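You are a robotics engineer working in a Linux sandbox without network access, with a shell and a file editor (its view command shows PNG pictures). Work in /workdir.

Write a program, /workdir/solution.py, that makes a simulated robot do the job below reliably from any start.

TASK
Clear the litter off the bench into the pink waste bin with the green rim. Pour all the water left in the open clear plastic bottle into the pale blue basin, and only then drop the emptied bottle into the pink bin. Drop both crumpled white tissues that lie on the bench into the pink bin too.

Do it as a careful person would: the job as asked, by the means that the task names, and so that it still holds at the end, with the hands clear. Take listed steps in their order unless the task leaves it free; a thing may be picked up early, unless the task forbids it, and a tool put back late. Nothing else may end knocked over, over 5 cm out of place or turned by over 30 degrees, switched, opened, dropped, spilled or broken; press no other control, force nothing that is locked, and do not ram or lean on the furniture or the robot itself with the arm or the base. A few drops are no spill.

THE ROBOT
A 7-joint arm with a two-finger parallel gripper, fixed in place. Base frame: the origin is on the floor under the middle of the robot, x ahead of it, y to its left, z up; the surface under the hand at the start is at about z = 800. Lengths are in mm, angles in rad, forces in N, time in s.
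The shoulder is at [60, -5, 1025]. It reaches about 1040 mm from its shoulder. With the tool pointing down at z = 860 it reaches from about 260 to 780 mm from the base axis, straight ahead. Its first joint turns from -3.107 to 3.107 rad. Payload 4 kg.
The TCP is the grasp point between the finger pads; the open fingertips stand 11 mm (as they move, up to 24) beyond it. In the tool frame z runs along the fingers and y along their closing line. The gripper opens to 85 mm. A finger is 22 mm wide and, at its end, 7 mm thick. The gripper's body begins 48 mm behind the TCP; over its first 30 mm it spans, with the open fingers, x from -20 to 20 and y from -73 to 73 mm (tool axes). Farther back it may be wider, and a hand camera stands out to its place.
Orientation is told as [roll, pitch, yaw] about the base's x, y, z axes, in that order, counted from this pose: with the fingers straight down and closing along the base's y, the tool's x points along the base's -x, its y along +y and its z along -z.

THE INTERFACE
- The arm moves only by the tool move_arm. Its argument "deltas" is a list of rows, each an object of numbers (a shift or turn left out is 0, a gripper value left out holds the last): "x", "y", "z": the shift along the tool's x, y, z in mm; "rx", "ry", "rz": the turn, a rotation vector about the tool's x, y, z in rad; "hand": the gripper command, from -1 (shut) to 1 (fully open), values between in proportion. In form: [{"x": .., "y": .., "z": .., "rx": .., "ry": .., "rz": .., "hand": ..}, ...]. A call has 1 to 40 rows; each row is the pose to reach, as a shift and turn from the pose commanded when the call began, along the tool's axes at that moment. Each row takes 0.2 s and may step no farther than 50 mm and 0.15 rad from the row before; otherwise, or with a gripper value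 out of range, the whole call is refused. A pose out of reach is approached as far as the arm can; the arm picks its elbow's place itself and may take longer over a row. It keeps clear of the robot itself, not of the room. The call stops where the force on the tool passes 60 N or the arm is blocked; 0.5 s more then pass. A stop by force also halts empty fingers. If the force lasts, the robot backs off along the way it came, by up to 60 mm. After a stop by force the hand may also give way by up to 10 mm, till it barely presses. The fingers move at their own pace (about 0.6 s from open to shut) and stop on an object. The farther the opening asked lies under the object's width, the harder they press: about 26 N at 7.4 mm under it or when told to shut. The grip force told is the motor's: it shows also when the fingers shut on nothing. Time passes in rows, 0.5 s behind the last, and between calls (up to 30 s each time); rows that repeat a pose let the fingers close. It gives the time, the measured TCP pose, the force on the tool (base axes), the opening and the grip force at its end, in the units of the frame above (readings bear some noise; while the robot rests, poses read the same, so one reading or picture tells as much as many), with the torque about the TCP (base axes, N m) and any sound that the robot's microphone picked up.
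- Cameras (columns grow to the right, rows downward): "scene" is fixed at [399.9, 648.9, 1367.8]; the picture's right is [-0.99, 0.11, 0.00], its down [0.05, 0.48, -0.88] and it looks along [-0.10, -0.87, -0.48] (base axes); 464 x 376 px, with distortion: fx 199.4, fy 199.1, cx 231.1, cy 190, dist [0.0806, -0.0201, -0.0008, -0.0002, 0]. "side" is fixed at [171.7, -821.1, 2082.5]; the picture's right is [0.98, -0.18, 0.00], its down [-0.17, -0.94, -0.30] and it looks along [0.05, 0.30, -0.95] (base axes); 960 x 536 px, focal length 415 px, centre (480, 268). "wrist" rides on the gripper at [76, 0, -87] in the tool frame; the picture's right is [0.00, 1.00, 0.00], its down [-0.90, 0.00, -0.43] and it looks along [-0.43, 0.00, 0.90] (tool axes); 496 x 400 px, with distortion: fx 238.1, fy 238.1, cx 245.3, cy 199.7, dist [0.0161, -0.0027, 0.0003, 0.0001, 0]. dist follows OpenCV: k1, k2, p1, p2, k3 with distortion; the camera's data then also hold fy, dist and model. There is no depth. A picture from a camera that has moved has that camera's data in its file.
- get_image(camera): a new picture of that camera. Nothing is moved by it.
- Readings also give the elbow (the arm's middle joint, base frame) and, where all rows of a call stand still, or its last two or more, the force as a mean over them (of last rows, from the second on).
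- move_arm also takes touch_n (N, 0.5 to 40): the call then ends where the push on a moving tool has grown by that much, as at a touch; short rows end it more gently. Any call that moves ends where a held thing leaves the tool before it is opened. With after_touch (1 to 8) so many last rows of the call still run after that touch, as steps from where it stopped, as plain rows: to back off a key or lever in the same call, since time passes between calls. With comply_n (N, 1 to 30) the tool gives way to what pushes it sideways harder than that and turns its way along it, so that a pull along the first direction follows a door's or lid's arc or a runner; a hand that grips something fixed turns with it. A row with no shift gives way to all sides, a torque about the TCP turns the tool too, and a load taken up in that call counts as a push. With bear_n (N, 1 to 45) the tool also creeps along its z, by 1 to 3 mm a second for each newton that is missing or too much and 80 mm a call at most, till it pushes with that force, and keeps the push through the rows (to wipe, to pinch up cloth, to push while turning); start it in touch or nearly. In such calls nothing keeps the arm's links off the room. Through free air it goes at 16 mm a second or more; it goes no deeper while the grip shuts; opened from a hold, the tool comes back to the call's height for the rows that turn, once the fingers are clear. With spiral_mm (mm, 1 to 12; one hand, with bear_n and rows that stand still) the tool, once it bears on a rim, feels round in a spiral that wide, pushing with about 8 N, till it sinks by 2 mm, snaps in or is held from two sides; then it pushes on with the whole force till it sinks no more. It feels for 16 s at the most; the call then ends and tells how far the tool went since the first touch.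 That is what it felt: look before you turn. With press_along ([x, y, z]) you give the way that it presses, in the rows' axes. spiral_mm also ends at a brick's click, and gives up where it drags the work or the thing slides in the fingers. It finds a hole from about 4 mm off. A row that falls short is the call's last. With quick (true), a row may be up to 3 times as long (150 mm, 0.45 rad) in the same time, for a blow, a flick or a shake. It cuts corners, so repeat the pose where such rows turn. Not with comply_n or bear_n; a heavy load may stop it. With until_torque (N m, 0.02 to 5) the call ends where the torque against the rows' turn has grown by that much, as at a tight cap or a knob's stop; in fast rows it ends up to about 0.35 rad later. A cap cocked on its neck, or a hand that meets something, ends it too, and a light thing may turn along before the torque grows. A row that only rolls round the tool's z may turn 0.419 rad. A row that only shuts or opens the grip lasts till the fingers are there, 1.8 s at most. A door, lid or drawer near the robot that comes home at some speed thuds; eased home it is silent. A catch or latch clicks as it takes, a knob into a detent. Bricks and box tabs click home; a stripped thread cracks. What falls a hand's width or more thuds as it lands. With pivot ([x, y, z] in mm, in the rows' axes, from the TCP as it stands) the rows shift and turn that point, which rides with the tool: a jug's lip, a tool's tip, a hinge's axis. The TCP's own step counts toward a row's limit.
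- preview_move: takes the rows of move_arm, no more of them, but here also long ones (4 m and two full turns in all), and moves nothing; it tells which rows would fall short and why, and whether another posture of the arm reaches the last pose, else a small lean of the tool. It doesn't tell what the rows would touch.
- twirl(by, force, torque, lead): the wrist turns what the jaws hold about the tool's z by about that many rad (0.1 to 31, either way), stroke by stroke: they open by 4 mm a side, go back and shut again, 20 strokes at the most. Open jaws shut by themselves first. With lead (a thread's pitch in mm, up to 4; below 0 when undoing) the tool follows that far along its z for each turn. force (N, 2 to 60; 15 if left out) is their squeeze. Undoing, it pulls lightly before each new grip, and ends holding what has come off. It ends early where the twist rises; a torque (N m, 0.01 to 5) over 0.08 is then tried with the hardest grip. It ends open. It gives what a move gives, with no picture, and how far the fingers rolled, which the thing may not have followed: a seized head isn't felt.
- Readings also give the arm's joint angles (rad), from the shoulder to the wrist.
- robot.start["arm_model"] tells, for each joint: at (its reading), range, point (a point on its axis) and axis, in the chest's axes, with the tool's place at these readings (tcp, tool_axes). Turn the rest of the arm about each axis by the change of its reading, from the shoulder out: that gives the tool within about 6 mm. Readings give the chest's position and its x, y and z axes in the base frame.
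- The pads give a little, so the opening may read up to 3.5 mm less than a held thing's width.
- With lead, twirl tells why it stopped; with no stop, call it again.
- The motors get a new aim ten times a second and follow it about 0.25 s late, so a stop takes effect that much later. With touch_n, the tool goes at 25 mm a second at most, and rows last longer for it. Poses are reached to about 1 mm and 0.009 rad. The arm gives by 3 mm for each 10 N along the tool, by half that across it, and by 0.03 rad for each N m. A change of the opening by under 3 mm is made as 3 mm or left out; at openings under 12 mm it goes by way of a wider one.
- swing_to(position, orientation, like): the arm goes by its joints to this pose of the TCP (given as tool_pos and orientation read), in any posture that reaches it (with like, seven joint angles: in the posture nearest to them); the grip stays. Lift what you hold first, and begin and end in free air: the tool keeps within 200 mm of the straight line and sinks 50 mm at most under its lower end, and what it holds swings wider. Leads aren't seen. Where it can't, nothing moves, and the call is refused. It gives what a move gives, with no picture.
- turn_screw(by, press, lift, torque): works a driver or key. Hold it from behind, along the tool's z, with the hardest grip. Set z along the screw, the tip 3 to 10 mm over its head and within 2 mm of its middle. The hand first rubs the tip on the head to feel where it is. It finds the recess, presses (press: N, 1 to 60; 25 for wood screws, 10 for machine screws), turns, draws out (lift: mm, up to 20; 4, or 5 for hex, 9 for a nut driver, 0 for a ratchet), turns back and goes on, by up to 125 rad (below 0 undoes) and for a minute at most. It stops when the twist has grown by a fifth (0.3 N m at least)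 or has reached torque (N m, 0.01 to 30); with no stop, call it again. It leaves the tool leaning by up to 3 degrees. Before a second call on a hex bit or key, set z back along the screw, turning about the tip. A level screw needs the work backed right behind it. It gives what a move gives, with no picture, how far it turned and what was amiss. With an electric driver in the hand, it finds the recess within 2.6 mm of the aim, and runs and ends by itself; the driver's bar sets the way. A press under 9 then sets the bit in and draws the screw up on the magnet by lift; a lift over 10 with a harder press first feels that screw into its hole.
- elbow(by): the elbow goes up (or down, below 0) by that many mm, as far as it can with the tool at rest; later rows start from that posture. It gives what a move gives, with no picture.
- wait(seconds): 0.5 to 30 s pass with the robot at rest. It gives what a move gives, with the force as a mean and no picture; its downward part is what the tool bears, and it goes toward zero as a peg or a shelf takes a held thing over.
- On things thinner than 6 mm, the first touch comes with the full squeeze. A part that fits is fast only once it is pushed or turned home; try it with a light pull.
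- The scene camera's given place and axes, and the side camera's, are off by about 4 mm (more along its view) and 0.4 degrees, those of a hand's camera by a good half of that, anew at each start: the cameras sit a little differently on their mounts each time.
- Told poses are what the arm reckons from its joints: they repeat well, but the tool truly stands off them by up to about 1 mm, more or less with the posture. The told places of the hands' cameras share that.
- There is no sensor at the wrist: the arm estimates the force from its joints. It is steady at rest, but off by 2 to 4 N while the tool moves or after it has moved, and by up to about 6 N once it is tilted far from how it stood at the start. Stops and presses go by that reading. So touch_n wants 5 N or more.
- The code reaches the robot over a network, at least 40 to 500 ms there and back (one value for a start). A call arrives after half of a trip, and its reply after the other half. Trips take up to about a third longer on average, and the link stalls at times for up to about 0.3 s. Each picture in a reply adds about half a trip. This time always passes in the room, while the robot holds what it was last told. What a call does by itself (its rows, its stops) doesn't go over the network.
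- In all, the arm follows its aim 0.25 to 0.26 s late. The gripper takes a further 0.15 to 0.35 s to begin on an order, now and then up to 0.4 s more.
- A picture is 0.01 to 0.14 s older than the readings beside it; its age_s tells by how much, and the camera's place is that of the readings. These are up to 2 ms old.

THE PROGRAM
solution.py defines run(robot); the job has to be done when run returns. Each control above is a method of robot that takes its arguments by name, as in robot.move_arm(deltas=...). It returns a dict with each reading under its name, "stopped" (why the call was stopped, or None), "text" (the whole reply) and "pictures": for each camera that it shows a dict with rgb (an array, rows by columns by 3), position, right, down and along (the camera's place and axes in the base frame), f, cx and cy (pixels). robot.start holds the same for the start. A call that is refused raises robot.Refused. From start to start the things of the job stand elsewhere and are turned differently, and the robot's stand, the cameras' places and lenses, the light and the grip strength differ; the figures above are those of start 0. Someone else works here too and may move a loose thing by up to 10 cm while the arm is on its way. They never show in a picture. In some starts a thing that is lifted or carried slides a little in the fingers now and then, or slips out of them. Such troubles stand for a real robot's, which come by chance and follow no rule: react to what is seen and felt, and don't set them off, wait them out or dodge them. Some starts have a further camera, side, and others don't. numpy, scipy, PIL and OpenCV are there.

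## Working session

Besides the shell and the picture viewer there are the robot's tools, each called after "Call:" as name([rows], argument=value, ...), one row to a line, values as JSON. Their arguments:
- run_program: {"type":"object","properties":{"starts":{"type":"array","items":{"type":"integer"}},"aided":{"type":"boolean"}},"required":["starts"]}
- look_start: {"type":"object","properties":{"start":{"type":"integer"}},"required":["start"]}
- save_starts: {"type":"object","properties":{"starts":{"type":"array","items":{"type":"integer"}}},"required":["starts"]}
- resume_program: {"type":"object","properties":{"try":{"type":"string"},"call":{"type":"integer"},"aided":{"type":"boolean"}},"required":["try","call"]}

Start 0 reads:
time: 0.0
tool_pos: [342.2, -156.5, 1249.4]
orientation: [0.0, 0.0, 0.0]
force: [0.0, 0.0, 0.0]
ft_torque: [0.0, 0.0, 0.0]
gripper_width: 85.3
finger_force: 0.2
joint angles: [0.019, 0.065, 0.599, 1.145, -0.038, 1.943, -2.578]
elbow: [90.8, -6.1, 1444.1]
chest position: [-0.0, 0.0, 1024.9]
chest axes: [[1.0, 0.0002, 0.0], [-0.0002, 1.0, 0.0], [0.0, 0.0, 1.0]]
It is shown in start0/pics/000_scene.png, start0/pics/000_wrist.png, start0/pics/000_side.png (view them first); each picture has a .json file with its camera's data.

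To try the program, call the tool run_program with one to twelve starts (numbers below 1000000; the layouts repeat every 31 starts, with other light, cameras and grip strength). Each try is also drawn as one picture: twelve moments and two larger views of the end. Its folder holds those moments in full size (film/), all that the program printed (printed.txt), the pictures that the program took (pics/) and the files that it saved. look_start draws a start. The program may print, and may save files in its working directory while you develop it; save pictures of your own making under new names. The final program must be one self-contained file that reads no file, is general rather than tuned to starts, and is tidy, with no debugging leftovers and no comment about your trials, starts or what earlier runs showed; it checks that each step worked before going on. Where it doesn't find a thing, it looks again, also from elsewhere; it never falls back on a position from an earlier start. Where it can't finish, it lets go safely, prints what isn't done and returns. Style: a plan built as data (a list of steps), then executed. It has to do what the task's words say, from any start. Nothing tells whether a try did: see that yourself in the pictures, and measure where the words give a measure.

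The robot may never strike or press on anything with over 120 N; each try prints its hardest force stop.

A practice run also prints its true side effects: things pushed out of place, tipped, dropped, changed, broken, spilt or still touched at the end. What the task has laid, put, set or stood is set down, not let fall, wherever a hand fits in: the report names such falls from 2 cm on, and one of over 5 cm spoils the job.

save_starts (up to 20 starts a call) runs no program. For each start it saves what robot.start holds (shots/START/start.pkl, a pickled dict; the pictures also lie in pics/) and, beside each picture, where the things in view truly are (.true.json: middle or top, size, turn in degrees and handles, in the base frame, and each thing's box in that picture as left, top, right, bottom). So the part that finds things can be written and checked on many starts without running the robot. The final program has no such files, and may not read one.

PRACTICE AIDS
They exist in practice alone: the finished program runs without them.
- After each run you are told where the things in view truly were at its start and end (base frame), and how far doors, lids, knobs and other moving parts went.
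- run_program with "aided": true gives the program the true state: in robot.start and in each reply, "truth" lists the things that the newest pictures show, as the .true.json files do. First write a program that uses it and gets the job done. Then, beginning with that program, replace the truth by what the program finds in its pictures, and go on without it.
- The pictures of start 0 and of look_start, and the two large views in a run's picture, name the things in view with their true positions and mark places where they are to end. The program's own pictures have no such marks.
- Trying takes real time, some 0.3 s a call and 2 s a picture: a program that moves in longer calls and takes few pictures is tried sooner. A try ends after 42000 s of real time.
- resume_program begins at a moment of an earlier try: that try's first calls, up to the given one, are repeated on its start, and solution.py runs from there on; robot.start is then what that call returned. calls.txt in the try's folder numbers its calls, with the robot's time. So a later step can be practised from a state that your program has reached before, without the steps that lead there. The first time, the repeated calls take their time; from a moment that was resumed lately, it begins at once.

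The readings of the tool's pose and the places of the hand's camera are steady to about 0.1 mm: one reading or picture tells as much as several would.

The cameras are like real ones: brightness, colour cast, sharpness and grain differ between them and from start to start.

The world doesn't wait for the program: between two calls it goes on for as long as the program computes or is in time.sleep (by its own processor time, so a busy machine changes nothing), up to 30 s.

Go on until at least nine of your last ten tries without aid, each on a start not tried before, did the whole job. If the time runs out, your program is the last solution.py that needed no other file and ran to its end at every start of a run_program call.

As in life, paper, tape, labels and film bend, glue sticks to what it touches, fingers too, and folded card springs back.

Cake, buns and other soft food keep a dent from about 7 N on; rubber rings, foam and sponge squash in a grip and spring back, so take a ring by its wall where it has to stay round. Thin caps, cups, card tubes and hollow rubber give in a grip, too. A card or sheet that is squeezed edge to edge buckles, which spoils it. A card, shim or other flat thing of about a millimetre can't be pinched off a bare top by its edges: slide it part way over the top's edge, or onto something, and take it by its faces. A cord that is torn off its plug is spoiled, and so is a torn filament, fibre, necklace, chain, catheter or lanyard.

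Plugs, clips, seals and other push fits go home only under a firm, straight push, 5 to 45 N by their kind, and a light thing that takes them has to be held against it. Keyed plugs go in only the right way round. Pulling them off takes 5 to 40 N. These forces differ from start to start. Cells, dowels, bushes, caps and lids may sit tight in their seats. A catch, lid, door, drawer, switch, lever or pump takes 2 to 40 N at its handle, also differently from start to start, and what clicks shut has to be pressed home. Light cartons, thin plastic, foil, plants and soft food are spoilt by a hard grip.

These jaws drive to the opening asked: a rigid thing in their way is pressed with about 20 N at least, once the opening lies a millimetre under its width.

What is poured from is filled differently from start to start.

```bash
cd /workdir; ls -laR . | head -50; cat start0/pics/*.json; nproc; python3 -c "import sys,numpy,scipy,cv2;print(sys.version,numpy.__version__,scipy.__version__,cv2.__version__)"; pip list 2>/dev/null
```

```text
.:
total 16
drwxr-xr-x  4 agent agent 4096 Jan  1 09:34 .
drwxr-xr-x 22 root  root  4096 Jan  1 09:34 ..
drwxr-xr-x  2 agent agent 4096 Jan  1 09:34 pics
drwxr-xr-x  3 agent agent 4096 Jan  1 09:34 start0

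./pics:
total 8
drwxr-xr-x 2 agent agent 4096 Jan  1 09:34 .
drwxr-xr-x 4 agent agent 4096 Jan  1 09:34 ..

./start0:
total 12
drwxr-xr-x 3 agent agent 4096 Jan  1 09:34 .
drwxr-xr-x 4 agent agent 4096 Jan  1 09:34 ..
drwxr-xr-x 2 agent agent 4096 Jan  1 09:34 pics

./start0/pics:
total 1372
drwxr-xr-x 2 agent agent   4096 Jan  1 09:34 .
drwxr-xr-x 3 agent agent   4096 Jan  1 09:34 ..
-rw-r--r-- 1 agent agent    276 Jan  1  1970 000_scene.json
-rw-r--r-- 1 agent agent 243942 Jan  1  1970 000_scene.png
-rw-r--r-- 1 agent agent    195 Jan  1  1970 000_side.json
-rw-r--r-- 1 agent agent 823443 Jan  1  1970 000_side.png
-rw-r--r-- 1 agent agent    269 Jan  1  1970 000_wrist.json
-rw-r--r-- 1 agent agent 308729 Jan  1  1970 000_wrist.png
{"position": [399.9, 648.9, 1367.8], "right": [-0.9938, 0.1114, 0.0], "down": [0.0539, 0.4806, -0.8753], "along": [-0.0975, -0.8698, -0.4836], "f": 199.4, "cx": 231.1, "cy": 190.0, "fy": 199.1, "dist": [0.0806, -0.0201, -0.0008, -0.0002, 0], "model": "radial", "age_s": 0.097}{"position": [171.7, -821.1, 2082.5], "right": [0.9834, -0.1814, 0.0], "down": [-0.1729, -0.9375, -0.302], "along": [0.0548, 0.297, -0.9533], "f": 414.8, "cx": 480.0, "cy": 268.0, "age_s": 0.114}{"position": [266.4, -156.2, 1336.3], "right": [0.0, 1.0, -0.0015], "down": [0.9019, 0.0006, 0.4319], "along": [0.4319, -0.0014, -0.9019], "f": 238.1, "cx": 245.3, "cy": 199.7, "fy": 238.1, "dist": [0.0161, -0.0027, 0.0003, 0.0001, 0], "model": "radial", "age_s": 0.12}2
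3.13.15 (main, Aug  5 2026, 12:25:43) [GCC 15.3.0] 2.3.5 1.16.1 4.12.0
```

View /workdir/start0/pics/000_scene.png

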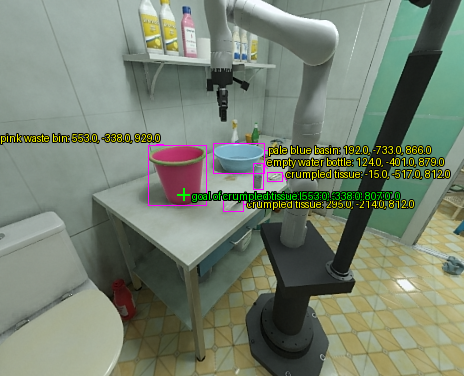

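View /workdir/start0/pics/000_wrist.png

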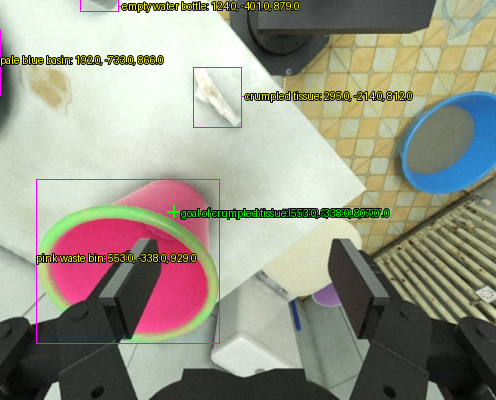

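View /workdir/start0/pics/000_side.png

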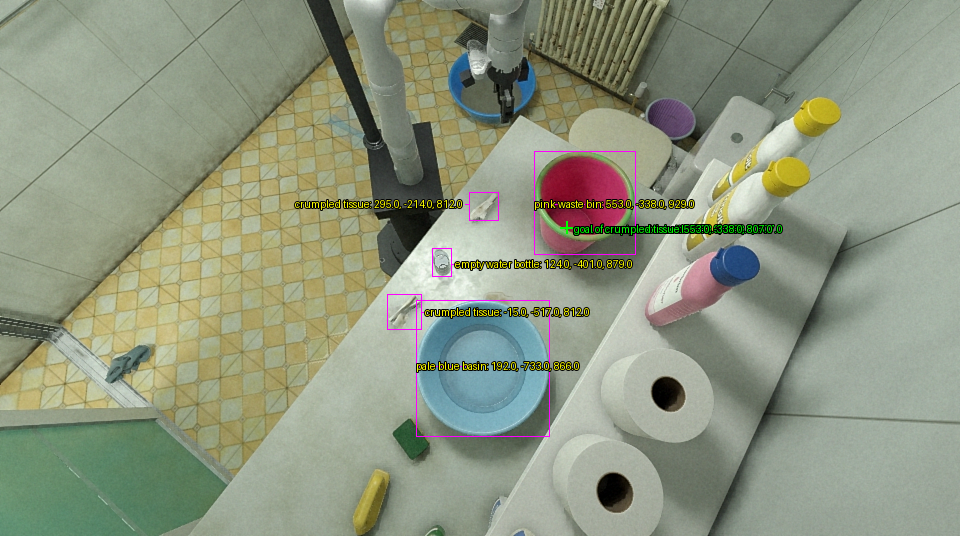

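Call:
save_starts(starts=[0,1,2,3,4,5,6,7,8,9,10,11,12,13,14,15,16,17,18,19])

```text
shots/0: start.pkl, pics/000_scene.true.json, pics/000_wrist.true.json, pics/000_side.true.json
shots/1: start.pkl, pics/000_scene.true.json, pics/000_wrist.true.json, pics/000_side.true.json
shots/2: start.pkl, pics/000_scene.true.json, pics/000_wrist.true.json, pics/000_side.true.json
shots/3: start.pkl, pics/000_scene.true.json, pics/000_wrist.true.json, pics/000_side.true.json
shots/4: start.pkl, pics/000_scene.true.json, pics/000_wrist.true.json, pics/000_side.true.json
shots/5: start.pkl, pics/000_scene.true.json, pics/000_wrist.true.json, pics/000_side.true.json
shots/6: start.pkl, pics/000_scene.true.json, pics/000_wrist.true.json, pics/000_side.true.json
shots/7: start.pkl, pics/000_scene.true.json, pics/000_wrist.true.json, pics/000_side.true.json
shots/8: start.pkl, pics/000_scene.true.json, pics/000_wrist.true.json, pics/000_side.true.json
shots/9: start.pkl, pics/000_scene.true.json, pics/000_wrist.true.json, pics/000_side.true.json
shots/10: start.pkl, pics/000_scene.true.json, pics/000_wrist.true.json, pics/000_side.true.json
shots/11: start.pkl, pics/000_scene.true.json, pics/000_wrist.true.json, pics/000_side.true.json
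shots/12: start.pkl, pics/000_scene.true.json, pics/000_wrist.true.json, pics/000_side.true.json
shots/13: start.pkl, pics/000_scene.true.json, pics/000_wrist.true.json, pics/000_side.true.json
shots/14: start.pkl, pics/000_scene.true.json, pics/000_wrist.true.json, pics/000_side.true.json
shots/15: start.pkl, pics/000_scene.true.json, pics/000_wrist.true.json, pics/000_side.true.json
shots/16: start.pkl, pics/000_scene.true.json, pics/000_wrist.true.json, pics/000_side.true.json
shots/17: start.pkl, pics/000_scene.true.json, pics/000_wrist.true.json, pics/000_side.true.json
shots/18: start.pkl, pics/000_scene.true.json, pics/000_wrist.true.json, pics/000_side.true.json
shots/19: start.pkl, pics/000_scene.true.json, pics/000_wrist.true.json, pics/000_side.true.json
```

```bash
cd /workdir; ls shots/0 shots/0/pics; cat shots/0/pics/*.true.json; python3 -c "
import pickle
s=pickle.load(open('shots/0/start.pkl','rb'))
for k,v in s.items():
    if k=='pictures':
        for c,p in v.items(): print(c,{a:(b if a!='rgb' else b.shape) for a,b in p.items()})
    else: print(k,repr(v))
"
```

```text
shots/0:
pics
start.pkl

shots/0/pics:
000_scene.json
000_scene.png
000_scene.true.json
000_side.json
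000_side.png
000_side.true.json
000_wrist.json
000_wrist.png
000_wrist.true.json
{"time_s": 0.0, "things": [{"name": "empty water bottle", "centre": [124.0, -401.0, 879.0], "size": [50.0, 50.0, 158.0], "yaw": -35.0, "tilt": 0, "foot_top_z": [800.0, 958.0], "box": [253, 163, 263, 189]}, {"name": "pale blue basin", "centre": [192.0, -733.0, 866.0], "size": [371.0, 371.0, 131.0], "yaw": 128.0, "tilt": 0, "foot_top_z": [800.0, 931.0], "box": [213, 143, 264, 173]}, {"name": "pink waste bin", "centre": [553.0, -338.0, 929.0], "size": [285.0, 285.0, 258.0], "yaw": 136.0, "tilt": 0, "foot_top_z": [800.0, 1058.0], "box": [148, 145, 206, 205]}, {"name": "crumpled tissue", "centre": [295.0, -214.0, 812.0], "corners": [[348.0, -181.0, 802.0], [332.0, -164.0, 801.0], [237.0, -235.0, 809.0], [245.0, -256.0, 817.0]], "top_z": 829.0, "own_corners": [[288.0, -236.0, 805.0], [236.0, -245.0, 823.0], [335.0, -167.0, 819.0], [343.0, -175.0, 800.0]], "lies_open": 0.26, "box": [223, 198, 243, 211]}, {"name": "crumpled tissue", "centre": [-15.0, -517.0, 812.0], "corners": [[37.0, -502.0, 817.0], [21.0, -473.0, 823.0], [-72.0, -518.0, 816.0], [-36.0, -572.0, 800.0]], "top_z": 826.0, "own_corners": [[37.0, -501.0, 808.0], [13.0, -477.0, 816.0], [-72.0, -518.0, 816.0], [-36.0, -572.0, 800.0]], "lies_open": 0.35, "box": [267, 172, 282, 181]}]}{"time_s": 0.0, "things": [{"name": "empty water bottle", "centre": [124.0, -401.0, 879.0], "size": [50.0, 50.0, 158.0], "yaw": -35.0, "tilt": 0, "foot_top_z": [800.0, 958.0], "box": [432, 248, 451, 276]}, {"name": "pale blue basin", "centre": [192.0, -733.0, 866.0], "size": [371.0, 371.0, 131.0], "yaw": 128.0, "tilt": 0, "foot_top_z": [800.0, 931.0], "box": [416, 300, 549, 436]}, {"name": "pink waste bin", "centre": [553.0, -338.0, 929.0], "size": [285.0, 285.0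, 258.0], "yaw": 136.0, "tilt": 0, "foot_top_z": [800.0, 1058.0], "box": [534, 151, 635, 254]}, {"name": "crumpled tissue", "centre": [295.0, -214.0, 812.0], "corners": [[348.0, -181.0, 802.0], [332.0, -164.0, 801.0], [237.0, -235.0, 809.0], [245.0, -256.0, 817.0]], "top_z": 829.0, "own_corners": [[288.0, -236.0, 805.0], [236.0, -245.0, 823.0], [335.0, -167.0, 819.0], [343.0, -175.0, 800.0]], "lies_open": 0.26, "box": [469, 192, 498, 220]}, {"name": "crumpled tissue", "centre": [-15.0, -517.0, 812.0], "corners": [[37.0, -502.0, 817.0], [21.0, -473.0, 823.0], [-72.0, -518.0, 816.0], [-36.0, -572.0, 800.0]], "top_z": 826.0, "own_corners": [[37.0, -501.0, 808.0], [13.0, -477.0, 816.0], [-72.0, -518.0, 816.0], [-36.0, -572.0, 800.0]], "lies_open": 0.35, "box": [387, 294, 421, 329]}]}{"time_s": 0.0, "things": [{"name": "empty water bottle", "centre": [124.0, -401.0, 879.0], "size": [50.0, 50.0, 158.0], "yaw": -35.0, "tilt": 0, "foot_top_z": [800.0, 958.0], "box": [80, -3, 118, 11]}, {"name": "pale blue basin", "centre": [192.0, -733.0, 866.0], "size": [371.0, 371.0, 131.0], "yaw": 128.0, "tilt": 0, "foot_top_z": [800.0, 931.0], "box": [-10, 30, 0, 95]}, {"name": "pink waste bin", "centre": [553.0, -338.0, 929.0], "size": [285.0, 285.0, 258.0], "yaw": 136.0, "tilt": 0, "foot_top_z": [800.0, 1058.0], "box": [36, 179, 219, 343]}, {"name": "crumpled tissue", "centre": [295.0, -214.0, 812.0], "corners": [[348.0, -181.0, 802.0], [332.0, -164.0, 801.0], [237.0, -235.0, 809.0], [245.0, -256.0, 817.0]], "top_z": 829.0, "own_corners": [[288.0, -236.0, 805.0], [236.0, -245.0, 823.0], [335.0, -167.0, 819.0], [343.0, -175.0, 800.0]], "lies_open": 0.26, "box": [193, 67, 241, 127]}, {"name": "crumpled tissue", "centre": [-15.0, -517.0, 812.0], "corners": [[37.0, -502.0, 817.0], [21.0, -473.0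, 823.0], [-72.0, -518.0, 816.0], [-36.0, -572.0, 800.0]], "top_z": 826.0, "own_corners": [[37.0, -501.0, 808.0], [13.0, -477.0, 816.0], [-72.0, -518.0, 816.0], [-36.0, -572.0, 800.0]], "lies_open": 0.35}]}stopped None
text 'time: 0.0\ntool_pos: [342.2, -156.5, 1249.4]\norientation: [0.0, 0.0, 0.0]\nforce: [0.0, 0.0, 0.0]\nft_torque: [0.0, 0.0, 0.0]\ngripper_width: 85.3\nfinger_force: 0.2\njoint angles: [0.019, 0.065, 0.599, 1.145, -0.038, 1.943, -2.578]\nelbow: [90.8, -6.1, 1444.1]\nchest position: [-0.0, 0.0, 1024.9]\nchest axes: [[1.0, 0.0002, 0.0], [-0.0002, 1.0, 0.0], [0.0, 0.0, 1.0]]'
time 0.0
tool_pos [342.2, -156.5, 1249.4]
orientation [0.0, 0.0, 0.0]
force [0.0, 0.0, 0.0]
ft_torque [0.0, 0.0, 0.0]
gripper_width 85.3
finger_force 0.2
joint angles [0.019, 0.065, 0.599, 1.145, -0.038, 1.943, -2.578]
elbow [90.8, -6.1, 1444.1]
chest position [-0.0, 0.0, 1024.9]
chest axes [[1.0, 0.0002, 0.0], [-0.0002, 1.0, 0.0], [0.0, 0.0, 1.0]]
scene {'position': array([ 399.9,  648.9, 1367.8]), 'right': array([-0.9938,  0.1114,  0.    ]), 'down': array([ 0.0539,  0.4806, -0.8753]), 'along': array([-0.0975, -0.8698, -0.4836]), 'f': 199.4, 'cx': 231.1, 'cy': 190.0, 'fy': 199.1, 'dist': array([ 0.0806, -0.0201, -0.0008, -0.0002,  0.    ]), 'model': 'radial', 'age_s': 0.097, 'rgb': (376, 464, 3)}
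wrist {'position': array([ 266.4, -156.2, 1336.3]), 'right': array([ 0.    ,  1.    , -0.0015]), 'down': array([9.019e-01, 6.000e-04, 4.319e-01]), 'along': array([ 0.4319, -0.0014, -0.9019]), 'f': 238.1, 'cx': 245.3, 'cy': 199.7, 'fy': 238.1, 'dist': array([ 0.0161, -0.0027,  0.0003,  0.0001,  0.    ]), 'model': 'radial', 'age_s': 0.12, 'rgb': (400, 496, 3)}
side {'position': array([ 171.7, -821.1, 2082.5]), 'right': array([ 0.9834, -0.1814,  0.    ]), 'down': array([-0.1729, -0.9375, -0.302 ]), 'along': array([ 0.0548,  0.297 , -0.9533]), 'f': 414.8, 'cx': 480.0, 'cy': 268.0, 'age_s': 0.114, 'rgb': (536, 960, 3)}
arm_model {'at': [0.0199, 0.06388, 0.59812, 1.14546, -0.0391, 1.94255, -2.57837], 'range': [[-3.05433, 3.05433], [-2.19911, 2.19911], [-3.05433, 3.05433], [0.03491, 2.53073], [-3.05433, 3.05433], [-2.04204, 2.04204], [-3.05433, 3.05433]], 'point': [[60.0, 0.0, -128.4], [60.1, -5.4, 0.0], [73.7, -11.5, 210.0], [90.6, -5.9, 419.7], [258.2, -104.2, 495.2], [341.8, -156.7, 533.7], [342.0, -156.6, 366.3]], 'axis': [[0.0, 0.0, 1.0], [-0.0198, 0.9998, 0.0], [-0.0639, -0.0013, -0.998], [0.5454, 0.8374, -0.036], [-0.7877, 0.4974, -0.3636], [0.5338, 0.8456, 0.0005], [-0.0006, -0.0002, 1.0]], 'slides': [False, False, False, False, False, False, False], 'tcp': [342.1, -156.5, 224.2], 'tool_axes': [[-1.0, -0.0001, -0.0006], [-0.0001, 1.0, 0.0002], [0.0006, 0.0002, -1.0]]}
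```

```bash
cd /workdir; cat > tl.py <<'E'
import pickle,json,glob,numpy as np
def truth(n):
    out=[]
    for c in ['scene','side','wrist']:
        try: t=json.load(open(f'shots/{n}/pics/000_{c}.true.json'))['things']
        except FileNotFoundError: continue
        for x in t:
            if not any(o['name']==x['name'] and o['centre']==x['centre'] for o in out): out.append(x)
    return out
def start(n): return pickle.load(open(f'shots/{n}/start.pkl','rb'))
E
python3 -c "
from tl import *
for n in range(20):
    s=start(n)
    print(n,s['tool_pos'],s['orientation'],s['joint angles'],s['chest position'],s['chest axes'][0],[ (c,p['position'].round().tolist(),p['rgb'].shape[:2],round(p['f'])) for c,p in s['pictures'].items()])
    for t in truth(n): print('    ',t['name'],t['centre'],t.get('size'),t.get('foot_top_z'),t.get('top_z'),t.get('lies_open'))
"
```

```text
0 [342.2, -156.5, 1249.4] [0.0, 0.0, 0.0] [0.019, 0.065, 0.599, 1.145, -0.038, 1.943, -2.578] [-0.0, 0.0, 1024.9] [1.0, 0.0002, 0.0] [('scene', [400.0, 649.0, 1368.0], (376, 464), 199), ('wrist', [266.0, -156.0, 1336.0], (400, 496), 238), ('side', [172.0, -821.0, 2082.0], (536, 960), 415)]
     empty water bottle [124.0, -401.0, 879.0] [50.0, 50.0, 158.0] [800.0, 958.0] None None
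     pale blue basin [192.0, -733.0, 866.0] [371.0, 371.0, 131.0] [800.0, 931.0] None None
     pink waste bin [553.0, -338.0, 929.0] [285.0, 285.0, 258.0] [800.0, 1058.0] None None
     crumpled tissue [295.0, -214.0, 812.0] None None 829.0 0.26
     crumpled tissue [-15.0, -517.0, 812.0] None None 826.0 0.35
1 [8.9, -375.9, 1249.4] [-0.002, 0.0, -0.002] [-1.552, 0.211, 0.232, 0.962, -0.052, 1.972, -1.386] [-0.0, -0.0, 1024.7] [1.0, 0.0002, 0.0] [('scene', [400.0, 499.0, 1528.0], (376, 464), 168), ('wrist', [-67.0, -376.0, 1336.0], (400, 496), 238), ('side', [-7.0, -502.0, 2125.0], (536, 960), 576)]
     empty water bottle [80.0, -419.0, 879.0] [50.0, 50.0, 158.0] [800.0, 958.0] None None
     pale blue basin [140.0, -776.0, 866.0] [371.0, 371.0, 131.0] [800.0, 931.0] None None
     pink waste bin [489.0, -312.0, 929.0] [285.0, 285.0, 258.0] [800.0, 1058.0] None None
     crumpled tissue [260.0, -249.0, 812.0] None None 829.0 0.26
     crumpled tissue [-51.0, -552.0, 812.0] None None 826.0 0.35
2 [130.7, -352.9, 1249.0] [0.0, 0.0, 0.0] [-1.152, 0.161, 0.3, 1.03, -0.051, 1.958, -1.714] [-0.1, -0.1, 1024.7] [1.0, 0.0002, 0.0] [('scene', [50.0, -650.0, 1527.0], (376, 464), 154), ('wrist', [55.0, -352.0, 1336.0], (400, 496), 238), ('side', [19.0, -500.0, 2134.0], (536, 960), 590)]
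     empty water bottle [92.0, -420.0, 879.0] [50.0, 50.0, 158.0] [800.0, 958.0] None None
     pale blue basin [258.0, -844.0, 866.0] [371.0, 371.0, 131.0] [800.0, 931.0] None None
     pink waste bin [475.0, -435.0, 929.0] [285.0, 285.0, 258.0] [800.0, 1058.0] None None
     crumpled tissue [295.0, -284.0, 812.0] None None 829.0 0.26
     crumpled tissue [-15.0, -587.0, 812.0] None None 826.0 0.35
3 [193.2, -322.6, 1249.2] [-0.002, 0.0, 0.002] [-1.044, 0.133, 0.176, 1.059, -0.024, 1.951, -1.932] [-0.1, -0.0, 1024.8] [1.0, 0.0002, 0.0] [('scene', [400.0, 499.0, 1528.0], (376, 464), 176), ('wrist', [117.0, -322.0, 1337.0], (400, 496), 238), ('side', [246.0, -515.0, 2142.0], (536, 960), 571)]
     empty water bottle [297.0, -431.0, 879.0] [50.0, 50.0, 158.0] [800.0, 958.0] None None
     pale blue basin [175.0, -741.0, 866.0] [371.0, 371.0, 131.0] [800.0, 931.0] None None
     pink waste bin [513.0, -297.0, 929.0] [285.0, 285.0, 258.0] [800.0, 1058.0] None None
     crumpled tissue [295.0, -214.0, 812.0] None None 829.0 0.26
     crumpled tissue [-15.0, -517.0, 812.0] None None 826.0 0.35
4 [351.8, -133.7, 1248.7] [0.0, 0.002, 0.0] [0.096, 0.061, 0.592, 1.15, -0.035, 1.943, -2.658] [0.0, -0.1, 1024.7] [1.0, 0.0002, 0.0] [('scene', [400.0, 499.0, 1528.0], (376, 464), 186), ('wrist', [276.0, -134.0, 1336.0], (400, 496), 238), ('side', [45.0, -480.0, 2163.0], (536, 960), 543)]
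     empty water bottle [100.0, -390.0, 879.0] [50.0, 50.0, 158.0] [800.0, 958.0] None None
     pale blue basin [217.0, -745.0, 866.0] [371.0, 371.0, 131.0] [800.0, 931.0] None None
     pink waste bin [540.0, -356.0, 929.0] [285.0, 285.0, 258.0] [800.0, 1058.0] None None
     crumpled tissue [260.0, -249.0, 812.0] None None 829.0 0.26
     crumpled tissue [-51.0, -552.0, 812.0] None None 826.0 0.35
5 [81.5, -367.7, 1248.1] [0.002, 0.002, 0.0] [-1.299, 0.185, 0.302, 1.002, -0.058, 1.965, -1.567] [-0.0, -0.2, 1024.9] [1.0, 0.0002, 0.0] [('scene', [220.0, -650.0, 1527.0], (376, 464), 158), ('wrist', [6.0, -368.0, 1336.0], (400, 496), 238), ('side', [214.0, -709.0, 2095.0], (536, 960), 437)]
     empty water bottle [28.0, -423.0, 879.0] [50.0, 50.0, 158.0] [800.0, 958.0] None None
     pale blue basin [168.0, -744.0, 866.0] [371.0, 371.0, 131.0] [800.0, 931.0] None None
     pink waste bin [442.0, -415.0, 929.0] [285.0, 285.0, 258.0] [800.0, 1058.0] None None
     crumpled tissue [260.0, -249.0, 812.0] None None 829.0 0.26
     crumpled tissue [-51.0, -552.0, 812.0] None None 826.0 0.35
6 [-116.6, -357.4, 1248.6] [0.0, 0.0, 0.0] [-1.951, 0.267, 0.134, 0.887, -0.038, 1.99, -1.077] [-0.1, 0.1, 1024.7] [1.0, 0.0002, 0.0] [('scene', [400.0, 499.0, 1368.0], (376, 464), 185), ('wrist', [-192.0, -358.0, 1336.0], (400, 496), 238), ('side', [77.0, -571.0, 2105.0], (536, 960), 691)]
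     empty water bottle [54.0, -462.0, 879.0] [50.0, 50.0, 158.0] [800.0, 958.0] None None
     pale blue basin [179.0, -780.0, 866.0] [371.0, 371.0, 131.0] [800.0, 931.0] None None
     pink waste bin [446.0, -448.0, 929.0] [285.0, 285.0, 258.0] [800.0, 1058.0] None None
     crumpled tissue [260.0, -249.0, 812.0] None None 829.0 0.26
     crumpled tissue [-51.0, -552.0, 812.0] None None 826.0 0.35
7 [111.8, -359.0, 1249.2] [0.002, 0.002, 0.0] [-1.232, 0.169, 0.269, 1.018, -0.047, 1.962, -1.663] [-0.0, -0.0, 1024.8] [1.0, 0.0002, 0.0] [('scene', [220.0, -500.0, 1527.0], (376, 464), 156), ('wrist', [37.0, -359.0, 1336.0], (400, 496), 238), ('side', [605.0, -535.0, 2031.0], (536, 960), 736)]
     empty water bottle [243.0, -535.0, 879.0] [50.0, 50.0, 158.0] [800.0, 958.0] None None
     pale blue basin [175.0, -811.0, 866.0] [371.0, 371.0, 131.0] [800.0, 931.0] None None
     pink waste bin [457.0, -448.0, 929.0] [285.0, 285.0, 258.0] [800.0, 1058.0] None None
     crumpled tissue [295.0, -284.0, 812.0] None None 829.0 0.26
     crumpled tissue [-15.0, -587.0, 812.0] None None 826.0 0.35
8 [-38.0, -374.2, 1249.0] [0.0, 0.0, 0.0] [-1.719, 0.232, 0.171, 0.934, -0.042, 1.979, -1.274] [-0.0, 0.0, 1024.8] [1.0, 0.0002, 0.0] [('scene', [400.0, 649.0, 1368.0], (376, 464), 169), ('wrist', [-114.0, -374.0, 1336.0], (400, 496), 238), ('side', [524.0, -252.0, 2172.0], (536, 960), 552)]
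     empty water bottle [310.0, -410.0, 879.0] [50.0, 50.0, 158.0] [800.0, 958.0] None None
     pale blue basin [220.0, -786.0, 866.0] [371.0, 371.0, 131.0] [800.0, 931.0] None None
     pink waste bin [579.0, -285.0, 929.0] [285.0, 285.0, 258.0] [800.0, 1058.0] None None
     crumpled tissue [295.0, -214.0, 812.0] None None 829.0 0.26
     crumpled tissue [-15.0, -517.0, 812.0] None None 826.0 0.35
9 [278.8, -252.1, 1277.2] [-0.002, -0.002, 0.0] [-0.394, 0.131, 0.6, 0.981, -0.082, 2.051, -2.189] [-0.0, -0.2, 1024.7] [1.0, 0.0002, 0.0] [('scene', [50.0, -650.0, 1527.0], (376, 464), 154), ('wrist', [203.0, -252.0, 1364.0], (400, 496), 238), ('side', [108.0, -452.0, 2130.0], (536, 960), 622)]
     empty water bottle [81.0, -355.0, 879.0] [50.0, 50.0, 158.0] [800.0, 958.0] None None
     pale blue basin [175.0, -741.0, 866.0] [371.0, 371.0, 131.0] [800.0, 931.0] None None
     pink waste bin [470.0, -416.0, 929.0] [285.0, 285.0, 258.0] [800.0, 1058.0] None None
     crumpled tissue [295.0, -214.0, 812.0] None None 829.0 0.26
     crumpled tissue [-15.0, -517.0, 812.0] None None 826.0 0.35
10 [314.1, -205.3, 1249.5] [0.0, 0.0, 0.002] [-0.449, 0.077, 0.271, 1.124, -0.021, 1.944, -2.429] [0.1, 0.1, 1024.8] [1.0, 0.0002, 0.0] [('scene', [400.0, 649.0, 1528.0], (376, 464), 177), ('wrist', [238.0, -206.0, 1337.0], (400, 496), 238), ('side', [-163.0, -622.0, 2097.0], (536, 960), 561)]
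     empty water bottle [179.0, -391.0, 879.0] [50.0, 50.0, 158.0] [800.0, 958.0] None None
     pale blue basin [151.0, -764.0, 866.0] [371.0, 371.0, 131.0] [800.0, 931.0] None None
     pink waste bin [515.0, -342.0, 929.0] [285.0, 285.0, 258.0] [800.0, 1058.0] None None
     crumpled tissue [260.0, -249.0, 812.0] None None 829.0 0.26
     crumpled tissue [-51.0, -552.0, 812.0] None None 826.0 0.35
11 [374.4, -29.3, 1249.8] [0.002, 0.0, -0.002] [1.126, 0.099, 1.426, 1.173, -0.108, 1.953, -2.883] [0.1, -0.0, 1024.8] [1.0, -0.0002, 0.0] [('scene', [400.0, 649.0, 1528.0], (376, 464), 172), ('wrist', [299.0, -29.0, 1337.0], (400, 496), 238), ('side', [704.0, 513.0, 1905.0], (536, 960), 681)]
     empty water bottle [383.0, -124.0, 879.0] [50.0, 50.0, 158.0] [800.0, 958.0] None None
     pale blue basin [647.0, -443.0, 866.0] [371.0, 371.0, 131.0] [800.0, 931.0] None None
     pink waste bin [553.0, 128.0, 929.0] [285.0, 285.0, 258.0] [800.0, 1058.0] None None
     crumpled tissue [310.0, 8.0, 812.0] None None 829.0 0.26
     crumpled tissue [304.0, -426.0, 812.0] None None 826.0 0.35
12 [-1.9, -376.3, 1248.8] [0.0, 0.0, 0.002] [-1.581, 0.218, 0.232, 0.955, -0.054, 1.974, -1.353] [-0.2, -0.1, 1024.6] [1.0, 0.0002, 0.0] [('scene', [400.0, 499.0, 1368.0], (376, 464), 176), ('wrist', [-77.0, -376.0, 1336.0], (400, 496), 238), ('side', [208.0, -468.0, 2158.0], (536, 960), 736)]
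     empty water bottle [243.0, -379.0, 879.0] [50.0, 50.0, 158.0] [800.0, 958.0] None None
     pale blue basin [211.0, -776.0, 866.0] [371.0, 371.0, 131.0] [800.0, 931.0] None None
     pink waste bin [570.0, -348.0, 929.0] [285.0, 285.0, 258.0] [800.0, 1058.0] None None
     crumpled tissue [331.0, -249.0, 812.0] None None 829.0 0.26
     crumpled tissue [20.0, -552.0, 812.0] None None 826.0 0.35
13 [10.3, -375.8, 1249.2] [0.0, 0.0, 0.0] [-1.562, 0.211, 0.211, 0.962, -0.047, 1.972, -1.391] [-0.2, 0.0, 1024.9] [1.0, 0.0002, 0.0] [('scene', [400.0, -649.0, 1527.0], (376, 464), 154), ('wrist', [-66.0, -376.0, 1337.0], (400, 496), 238), ('side', [368.0, -636.0, 2118.0], (536, 960), 607)]
     empty water bottle [316.0, -511.0, 879.0] [50.0, 50.0, 158.0] [800.0, 958.0] None None
     pale blue basin [165.0, -770.0, 866.0] [371.0, 371.0, 131.0] [800.0, 931.0] None None
     pink waste bin [484.0, -376.0, 929.0] [285.0, 285.0, 258.0] [800.0, 1058.0] None None
     crumpled tissue [260.0, -249.0, 812.0] None None 829.0 0.26
     crumpled tissue [-51.0, -552.0, 812.0] None None 826.0 0.35
14 [-6.5, -376.2, 1249.3] [-0.002, 0.0, 0.0] [-1.623, 0.218, 0.188, 0.951, -0.044, 1.974, -1.353] [0.0, -0.0, 1024.8] [1.0, 0.0, 0.0] [('scene', [50.0, -650.0, 1527.0], (376, 464), 154), ('wrist', [-82.0, -376.0, 1337.0], (400, 496), 238), ('side', [3.0, -377.0, 2128.0], (536, 960), 547)]
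     empty water bottle [119.0, -396.0, 879.0] [50.0, 50.0, 158.0] [800.0, 958.0] None None
     pale blue basin [198.0, -754.0, 866.0] [371.0, 371.0, 131.0] [800.0, 931.0] None None
     pink waste bin [515.0, -366.0, 929.0] [285.0, 285.0, 258.0] [800.0, 1058.0] None None
     crumpled tissue [260.0, -249.0, 812.0] None None 829.0 0.26
     crumpled tissue [-51.0, -552.0, 812.0] None None 826.0 0.35
15 [-129.7, -352.8, 1248.9] [0.0, 0.0, -0.002] [-1.984, 0.272, 0.138, 0.88, -0.04, 1.993, -1.042] [0.1, -0.0, 1024.7] [1.0, 0.0002, 0.0] [('scene', [400.0, -649.0, 1527.0], (376, 464), 154), ('wrist', [-205.0, -353.0, 1336.0], (400, 496), 238), ('side', [223.0, -206.0, 2128.0], (536, 960), 519)]
     empty water bottle [134.0, -318.0, 879.0] [50.0, 50.0, 158.0] [800.0, 958.0] None None
     pale blue basin [213.0, -722.0, 866.0] [371.0, 371.0, 131.0] [800.0, 931.0] None None
     pink waste bin [482.0, -373.0, 929.0] [285.0, 285.0, 258.0] [800.0, 1058.0] None None
     crumpled tissue [260.0, -249.0, 812.0] None None 829.0 0.26
     crumpled tissue [-51.0, -552.0, 812.0] None None 826.0 0.35
16 [-107.0, -360.5, 1248.6] [0.0, 0.0, 0.002] [-1.925, 0.262, 0.134, 0.894, -0.038, 1.988, -1.1] [0.1, -0.0, 1024.6] [1.0, 0.0002, 0.0] [('scene', [400.0, 499.0, 1368.0], (376, 464), 169), ('wrist', [-182.0, -360.0, 1336.0], (400, 496), 238), ('side', [458.0, -208.0, 2092.0], (536, 960), 568)]
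     empty water bottle [85.0, -346.0, 879.0] [50.0, 50.0, 158.0] [800.0, 958.0] None None
     pale blue basin [133.0, -793.0, 866.0] [371.0, 371.0, 131.0] [800.0, 931.0] None None
     pink waste bin [464.0, -423.0, 929.0] [285.0, 285.0, 258.0] [800.0, 1058.0] None None
     crumpled tissue [225.0, -284.0, 812.0] None None 829.0 0.26
     crumpled tissue [-86.0, -587.0, 812.0] None None 826.0 0.35
17 [-140.5, -348.6, 1248.2] [0.003, -0.002, 0.0] [-2.018, 0.278, 0.131, 0.874, -0.038, 1.995, -1.014] [0.0, -0.2, 1024.7] [1.0, 0.0002, 0.0] [('scene', [220.0, -650.0, 1527.0], (376, 464), 154), ('wrist', [-216.0, -349.0, 1335.0], (400, 496), 238), ('side', [131.0, -564.0, 2109.0], (536, 960), 480)]
     empty water bottle [197.0, -489.0, 879.0] [50.0, 50.0, 158.0] [800.0, 958.0] None None
     pale blue basin [140.0, -776.0, 866.0] [371.0, 371.0, 131.0] [800.0, 931.0] None None
     pink waste bin [434.0, -396.0, 929.0] [285.0, 285.0, 258.0] [800.0, 1058.0] None None
     crumpled tissue [260.0, -249.0, 812.0] None None 829.0 0.26
     crumpled tissue [-51.0, -552.0, 812.0] None None 826.0 0.35
18 [57.7, -371.9, 1249.2] [0.0, 0.0, 0.002] [-1.388, 0.192, 0.272, 0.99, -0.056, 1.967, -1.506] [0.0, 0.1, 1024.9] [1.0, 0.0002, 0.0] [('scene', [400.0, -649.0, 1527.0], (376, 464), 154), ('wrist', [-18.0, -372.0, 1336.0], (400, 496), 238), ('side', [472.0, -342.0, 2127.0], (536, 960), 636)]
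     empty water bottle [94.0, -374.0, 879.0] [50.0, 50.0, 158.0] [800.0, 958.0] None None
     pale blue basin [172.0, -818.0, 866.0] [371.0, 371.0, 131.0] [800.0, 931.0] None None
     pink waste bin [482.0, -406.0, 929.0] [285.0, 285.0, 258.0] [800.0, 1058.0] None None
     crumpled tissue [260.0, -249.0, 812.0] None None 829.0 0.26
     crumpled tissue [-51.0, -552.0, 812.0] None None 826.0 0.35
19 [340.6, -159.1, 1249.0] [0.0, 0.0, 0.0] [0.04, 0.066, 0.634, 1.145, -0.042, 1.944, -2.566] [-0.0, -0.1, 1024.9] [1.0, 0.0, 0.0] [('scene', [400.0, 498.0, 1527.0], (376, 464), 212), ('wrist', [265.0, -160.0, 1336.0], (400, 496), 238), ('side', [204.0, -570.0, 2114.0], (536, 960), 471)]
     empty water bottle [100.0, -474.0, 879.0] [50.0, 50.0, 158.0] [800.0, 958.0] None None
     pale blue basin [140.0, -776.0, 866.0] [371.0, 371.0, 131.0] [800.0, 931.0] None None
     pink waste bin [433.0, -451.0, 929.0] [285.0, 285.0, 258.0] [800.0, 1058.0] None None
     crumpled tissue [260.0, -249.0, 812.0] None None 829.0 0.26
     crumpled tissue [-51.0, -552.0, 812.0] None None 826.0 0.35
```

```bash
cd /workdir; mkdir -p v; python3 -c "
from tl import *
import cv2
for cam in ['scene','wrist']:
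  for k in range(2):
    ims=[]
    for n in range(k*10,k*10+10):
        im=start(n)['pictures'][cam]['rgb'][:,:,::-1].copy()
        im=cv2.resize(im,(496,400))
        cv2.putText(im,str(n),(5,25),0,1,(0,0,255),2)
        ims.append(im)
    ims+= [ims[0]*0]*2
    cv2.imwrite(f'v/{cam}{k}.png',np.vstack([np.hstack(ims[i*4:i*4+4]) for i in range(3)]))
"
```

```text
(no output)
```

View /workdir/v/scene0.png

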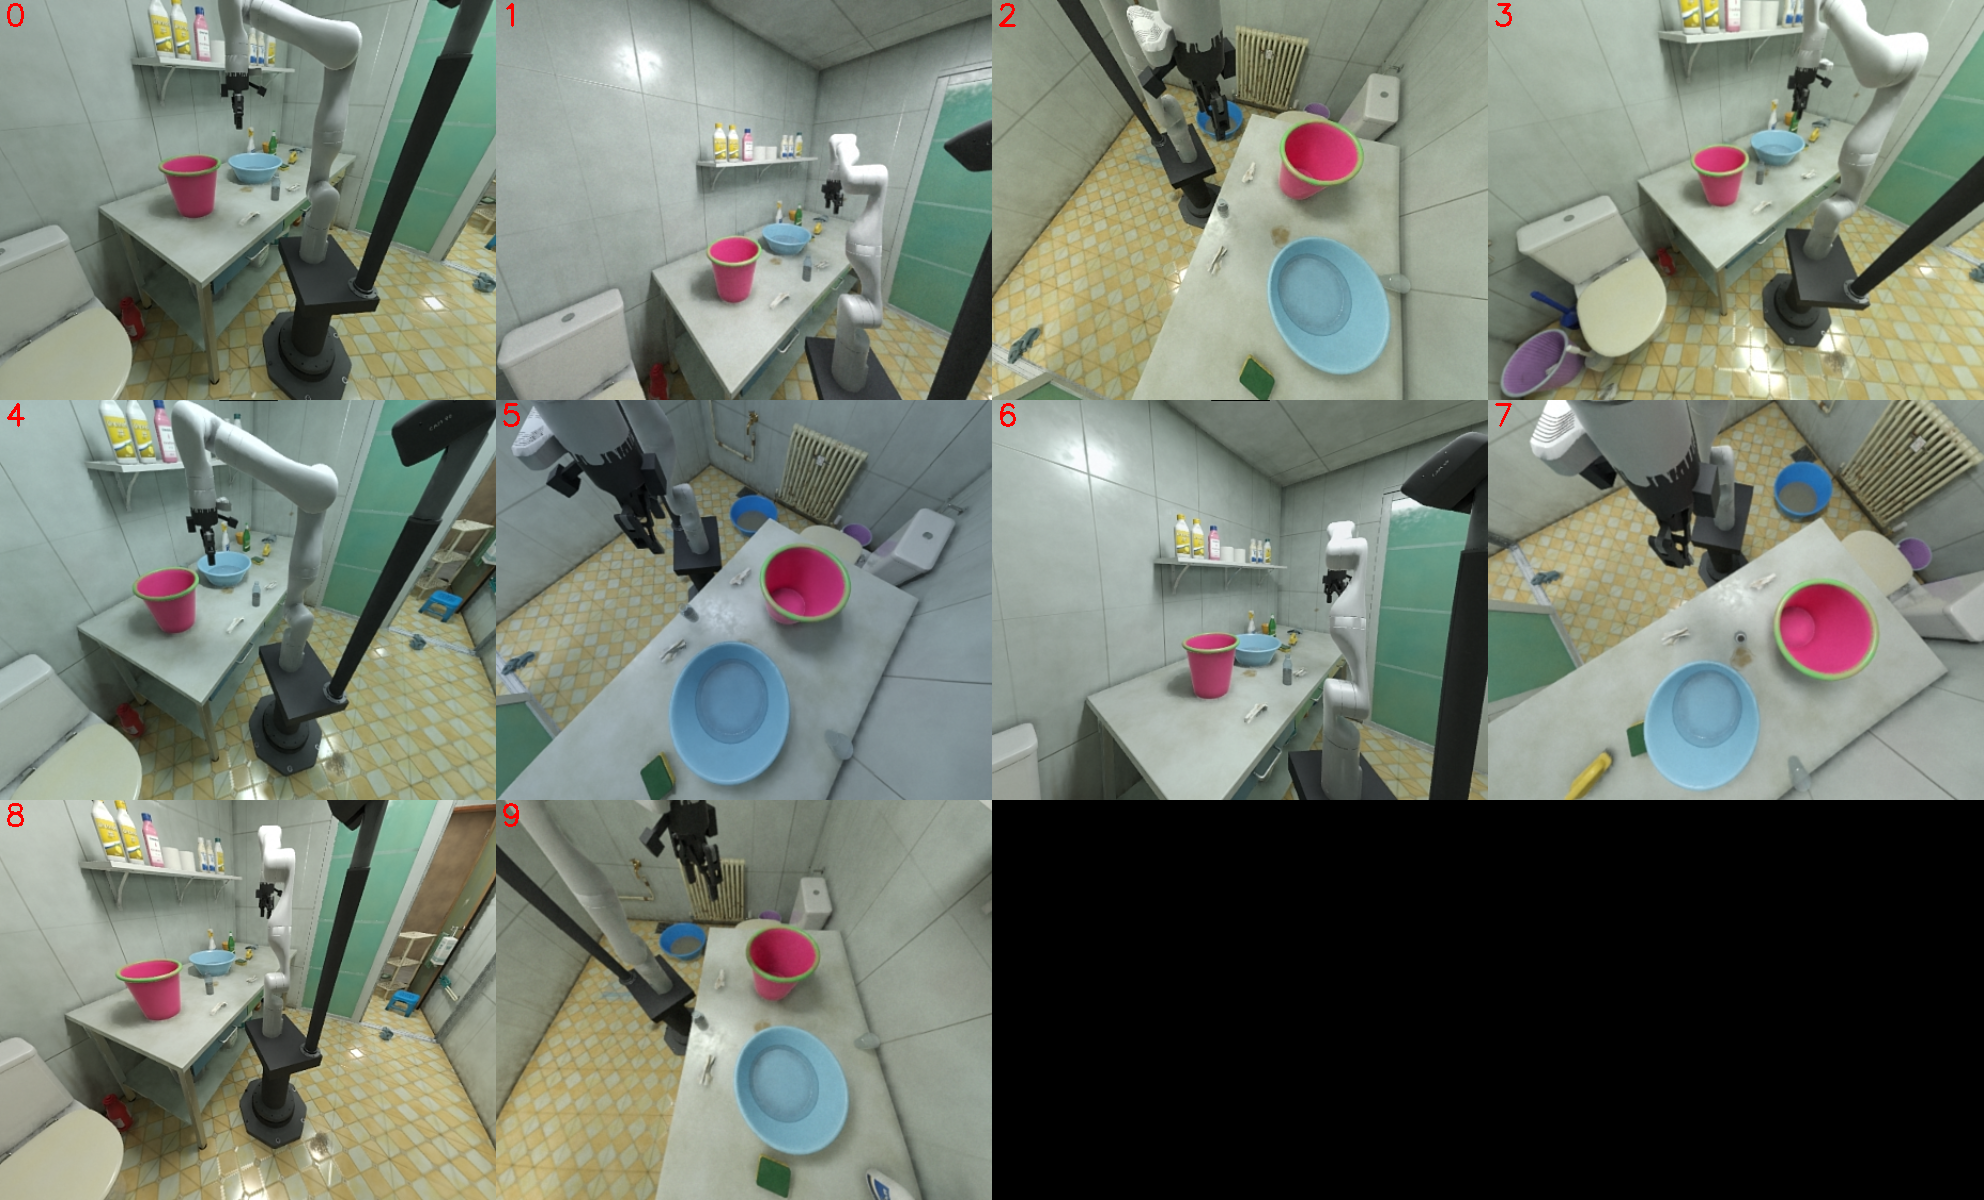

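View /workdir/v/wrist0.png

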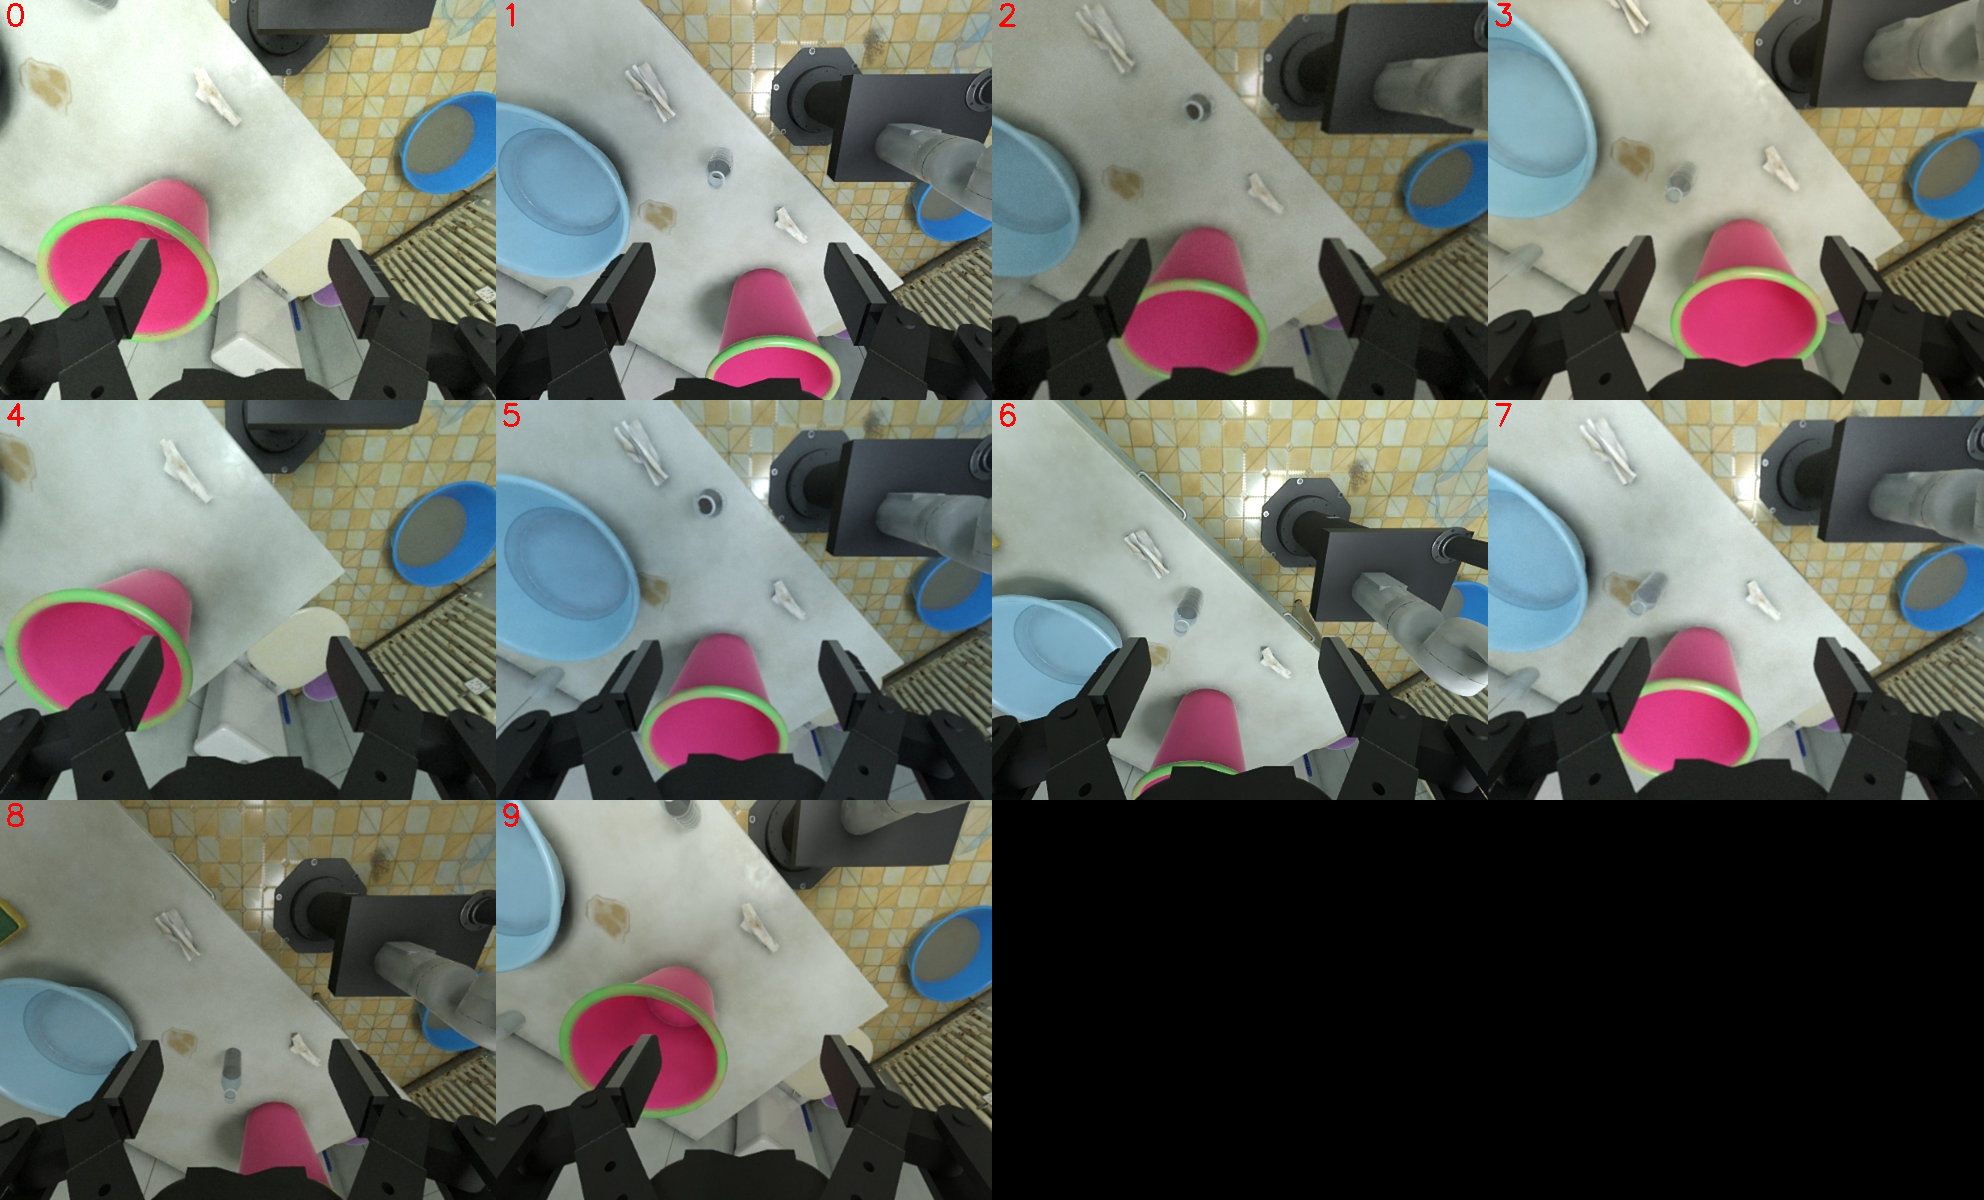

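Call:
save_starts(starts=[20,21,22,23,24,25,26,27,28,29,30])

```text
shots/20: start.pkl, pics/000_scene.true.json, pics/000_wrist.true.json, pics/000_side.true.json
shots/21: start.pkl, pics/000_scene.true.json, pics/000_wrist.true.json, pics/000_side.true.json
shots/22: start.pkl, pics/000_scene.true.json, pics/000_wrist.true.json, pics/000_side.true.json
shots/23: start.pkl, pics/000_scene.true.json, pics/000_wrist.true.json, pics/000_side.true.json
shots/24: start.pkl, pics/000_scene.true.json, pics/000_wrist.true.json, pics/000_side.true.json
shots/25: start.pkl, pics/000_scene.true.json, pics/000_wrist.true.json, pics/000_side.true.json
shots/26: start.pkl, pics/000_scene.true.json, pics/000_wrist.true.json, pics/000_side.true.json
shots/27: start.pkl, pics/000_scene.true.json, pics/000_wrist.true.json, pics/000_side.true.json
shots/28: start.pkl, pics/000_scene.true.json, pics/000_wrist.true.json, pics/000_side.true.json
shots/29: start.pkl, pics/000_scene.true.json, pics/000_wrist.true.json, pics/000_side.true.json
shots/30: start.pkl, pics/000_scene.true.json, pics/000_wrist.true.json, pics/000_side.true.json
```

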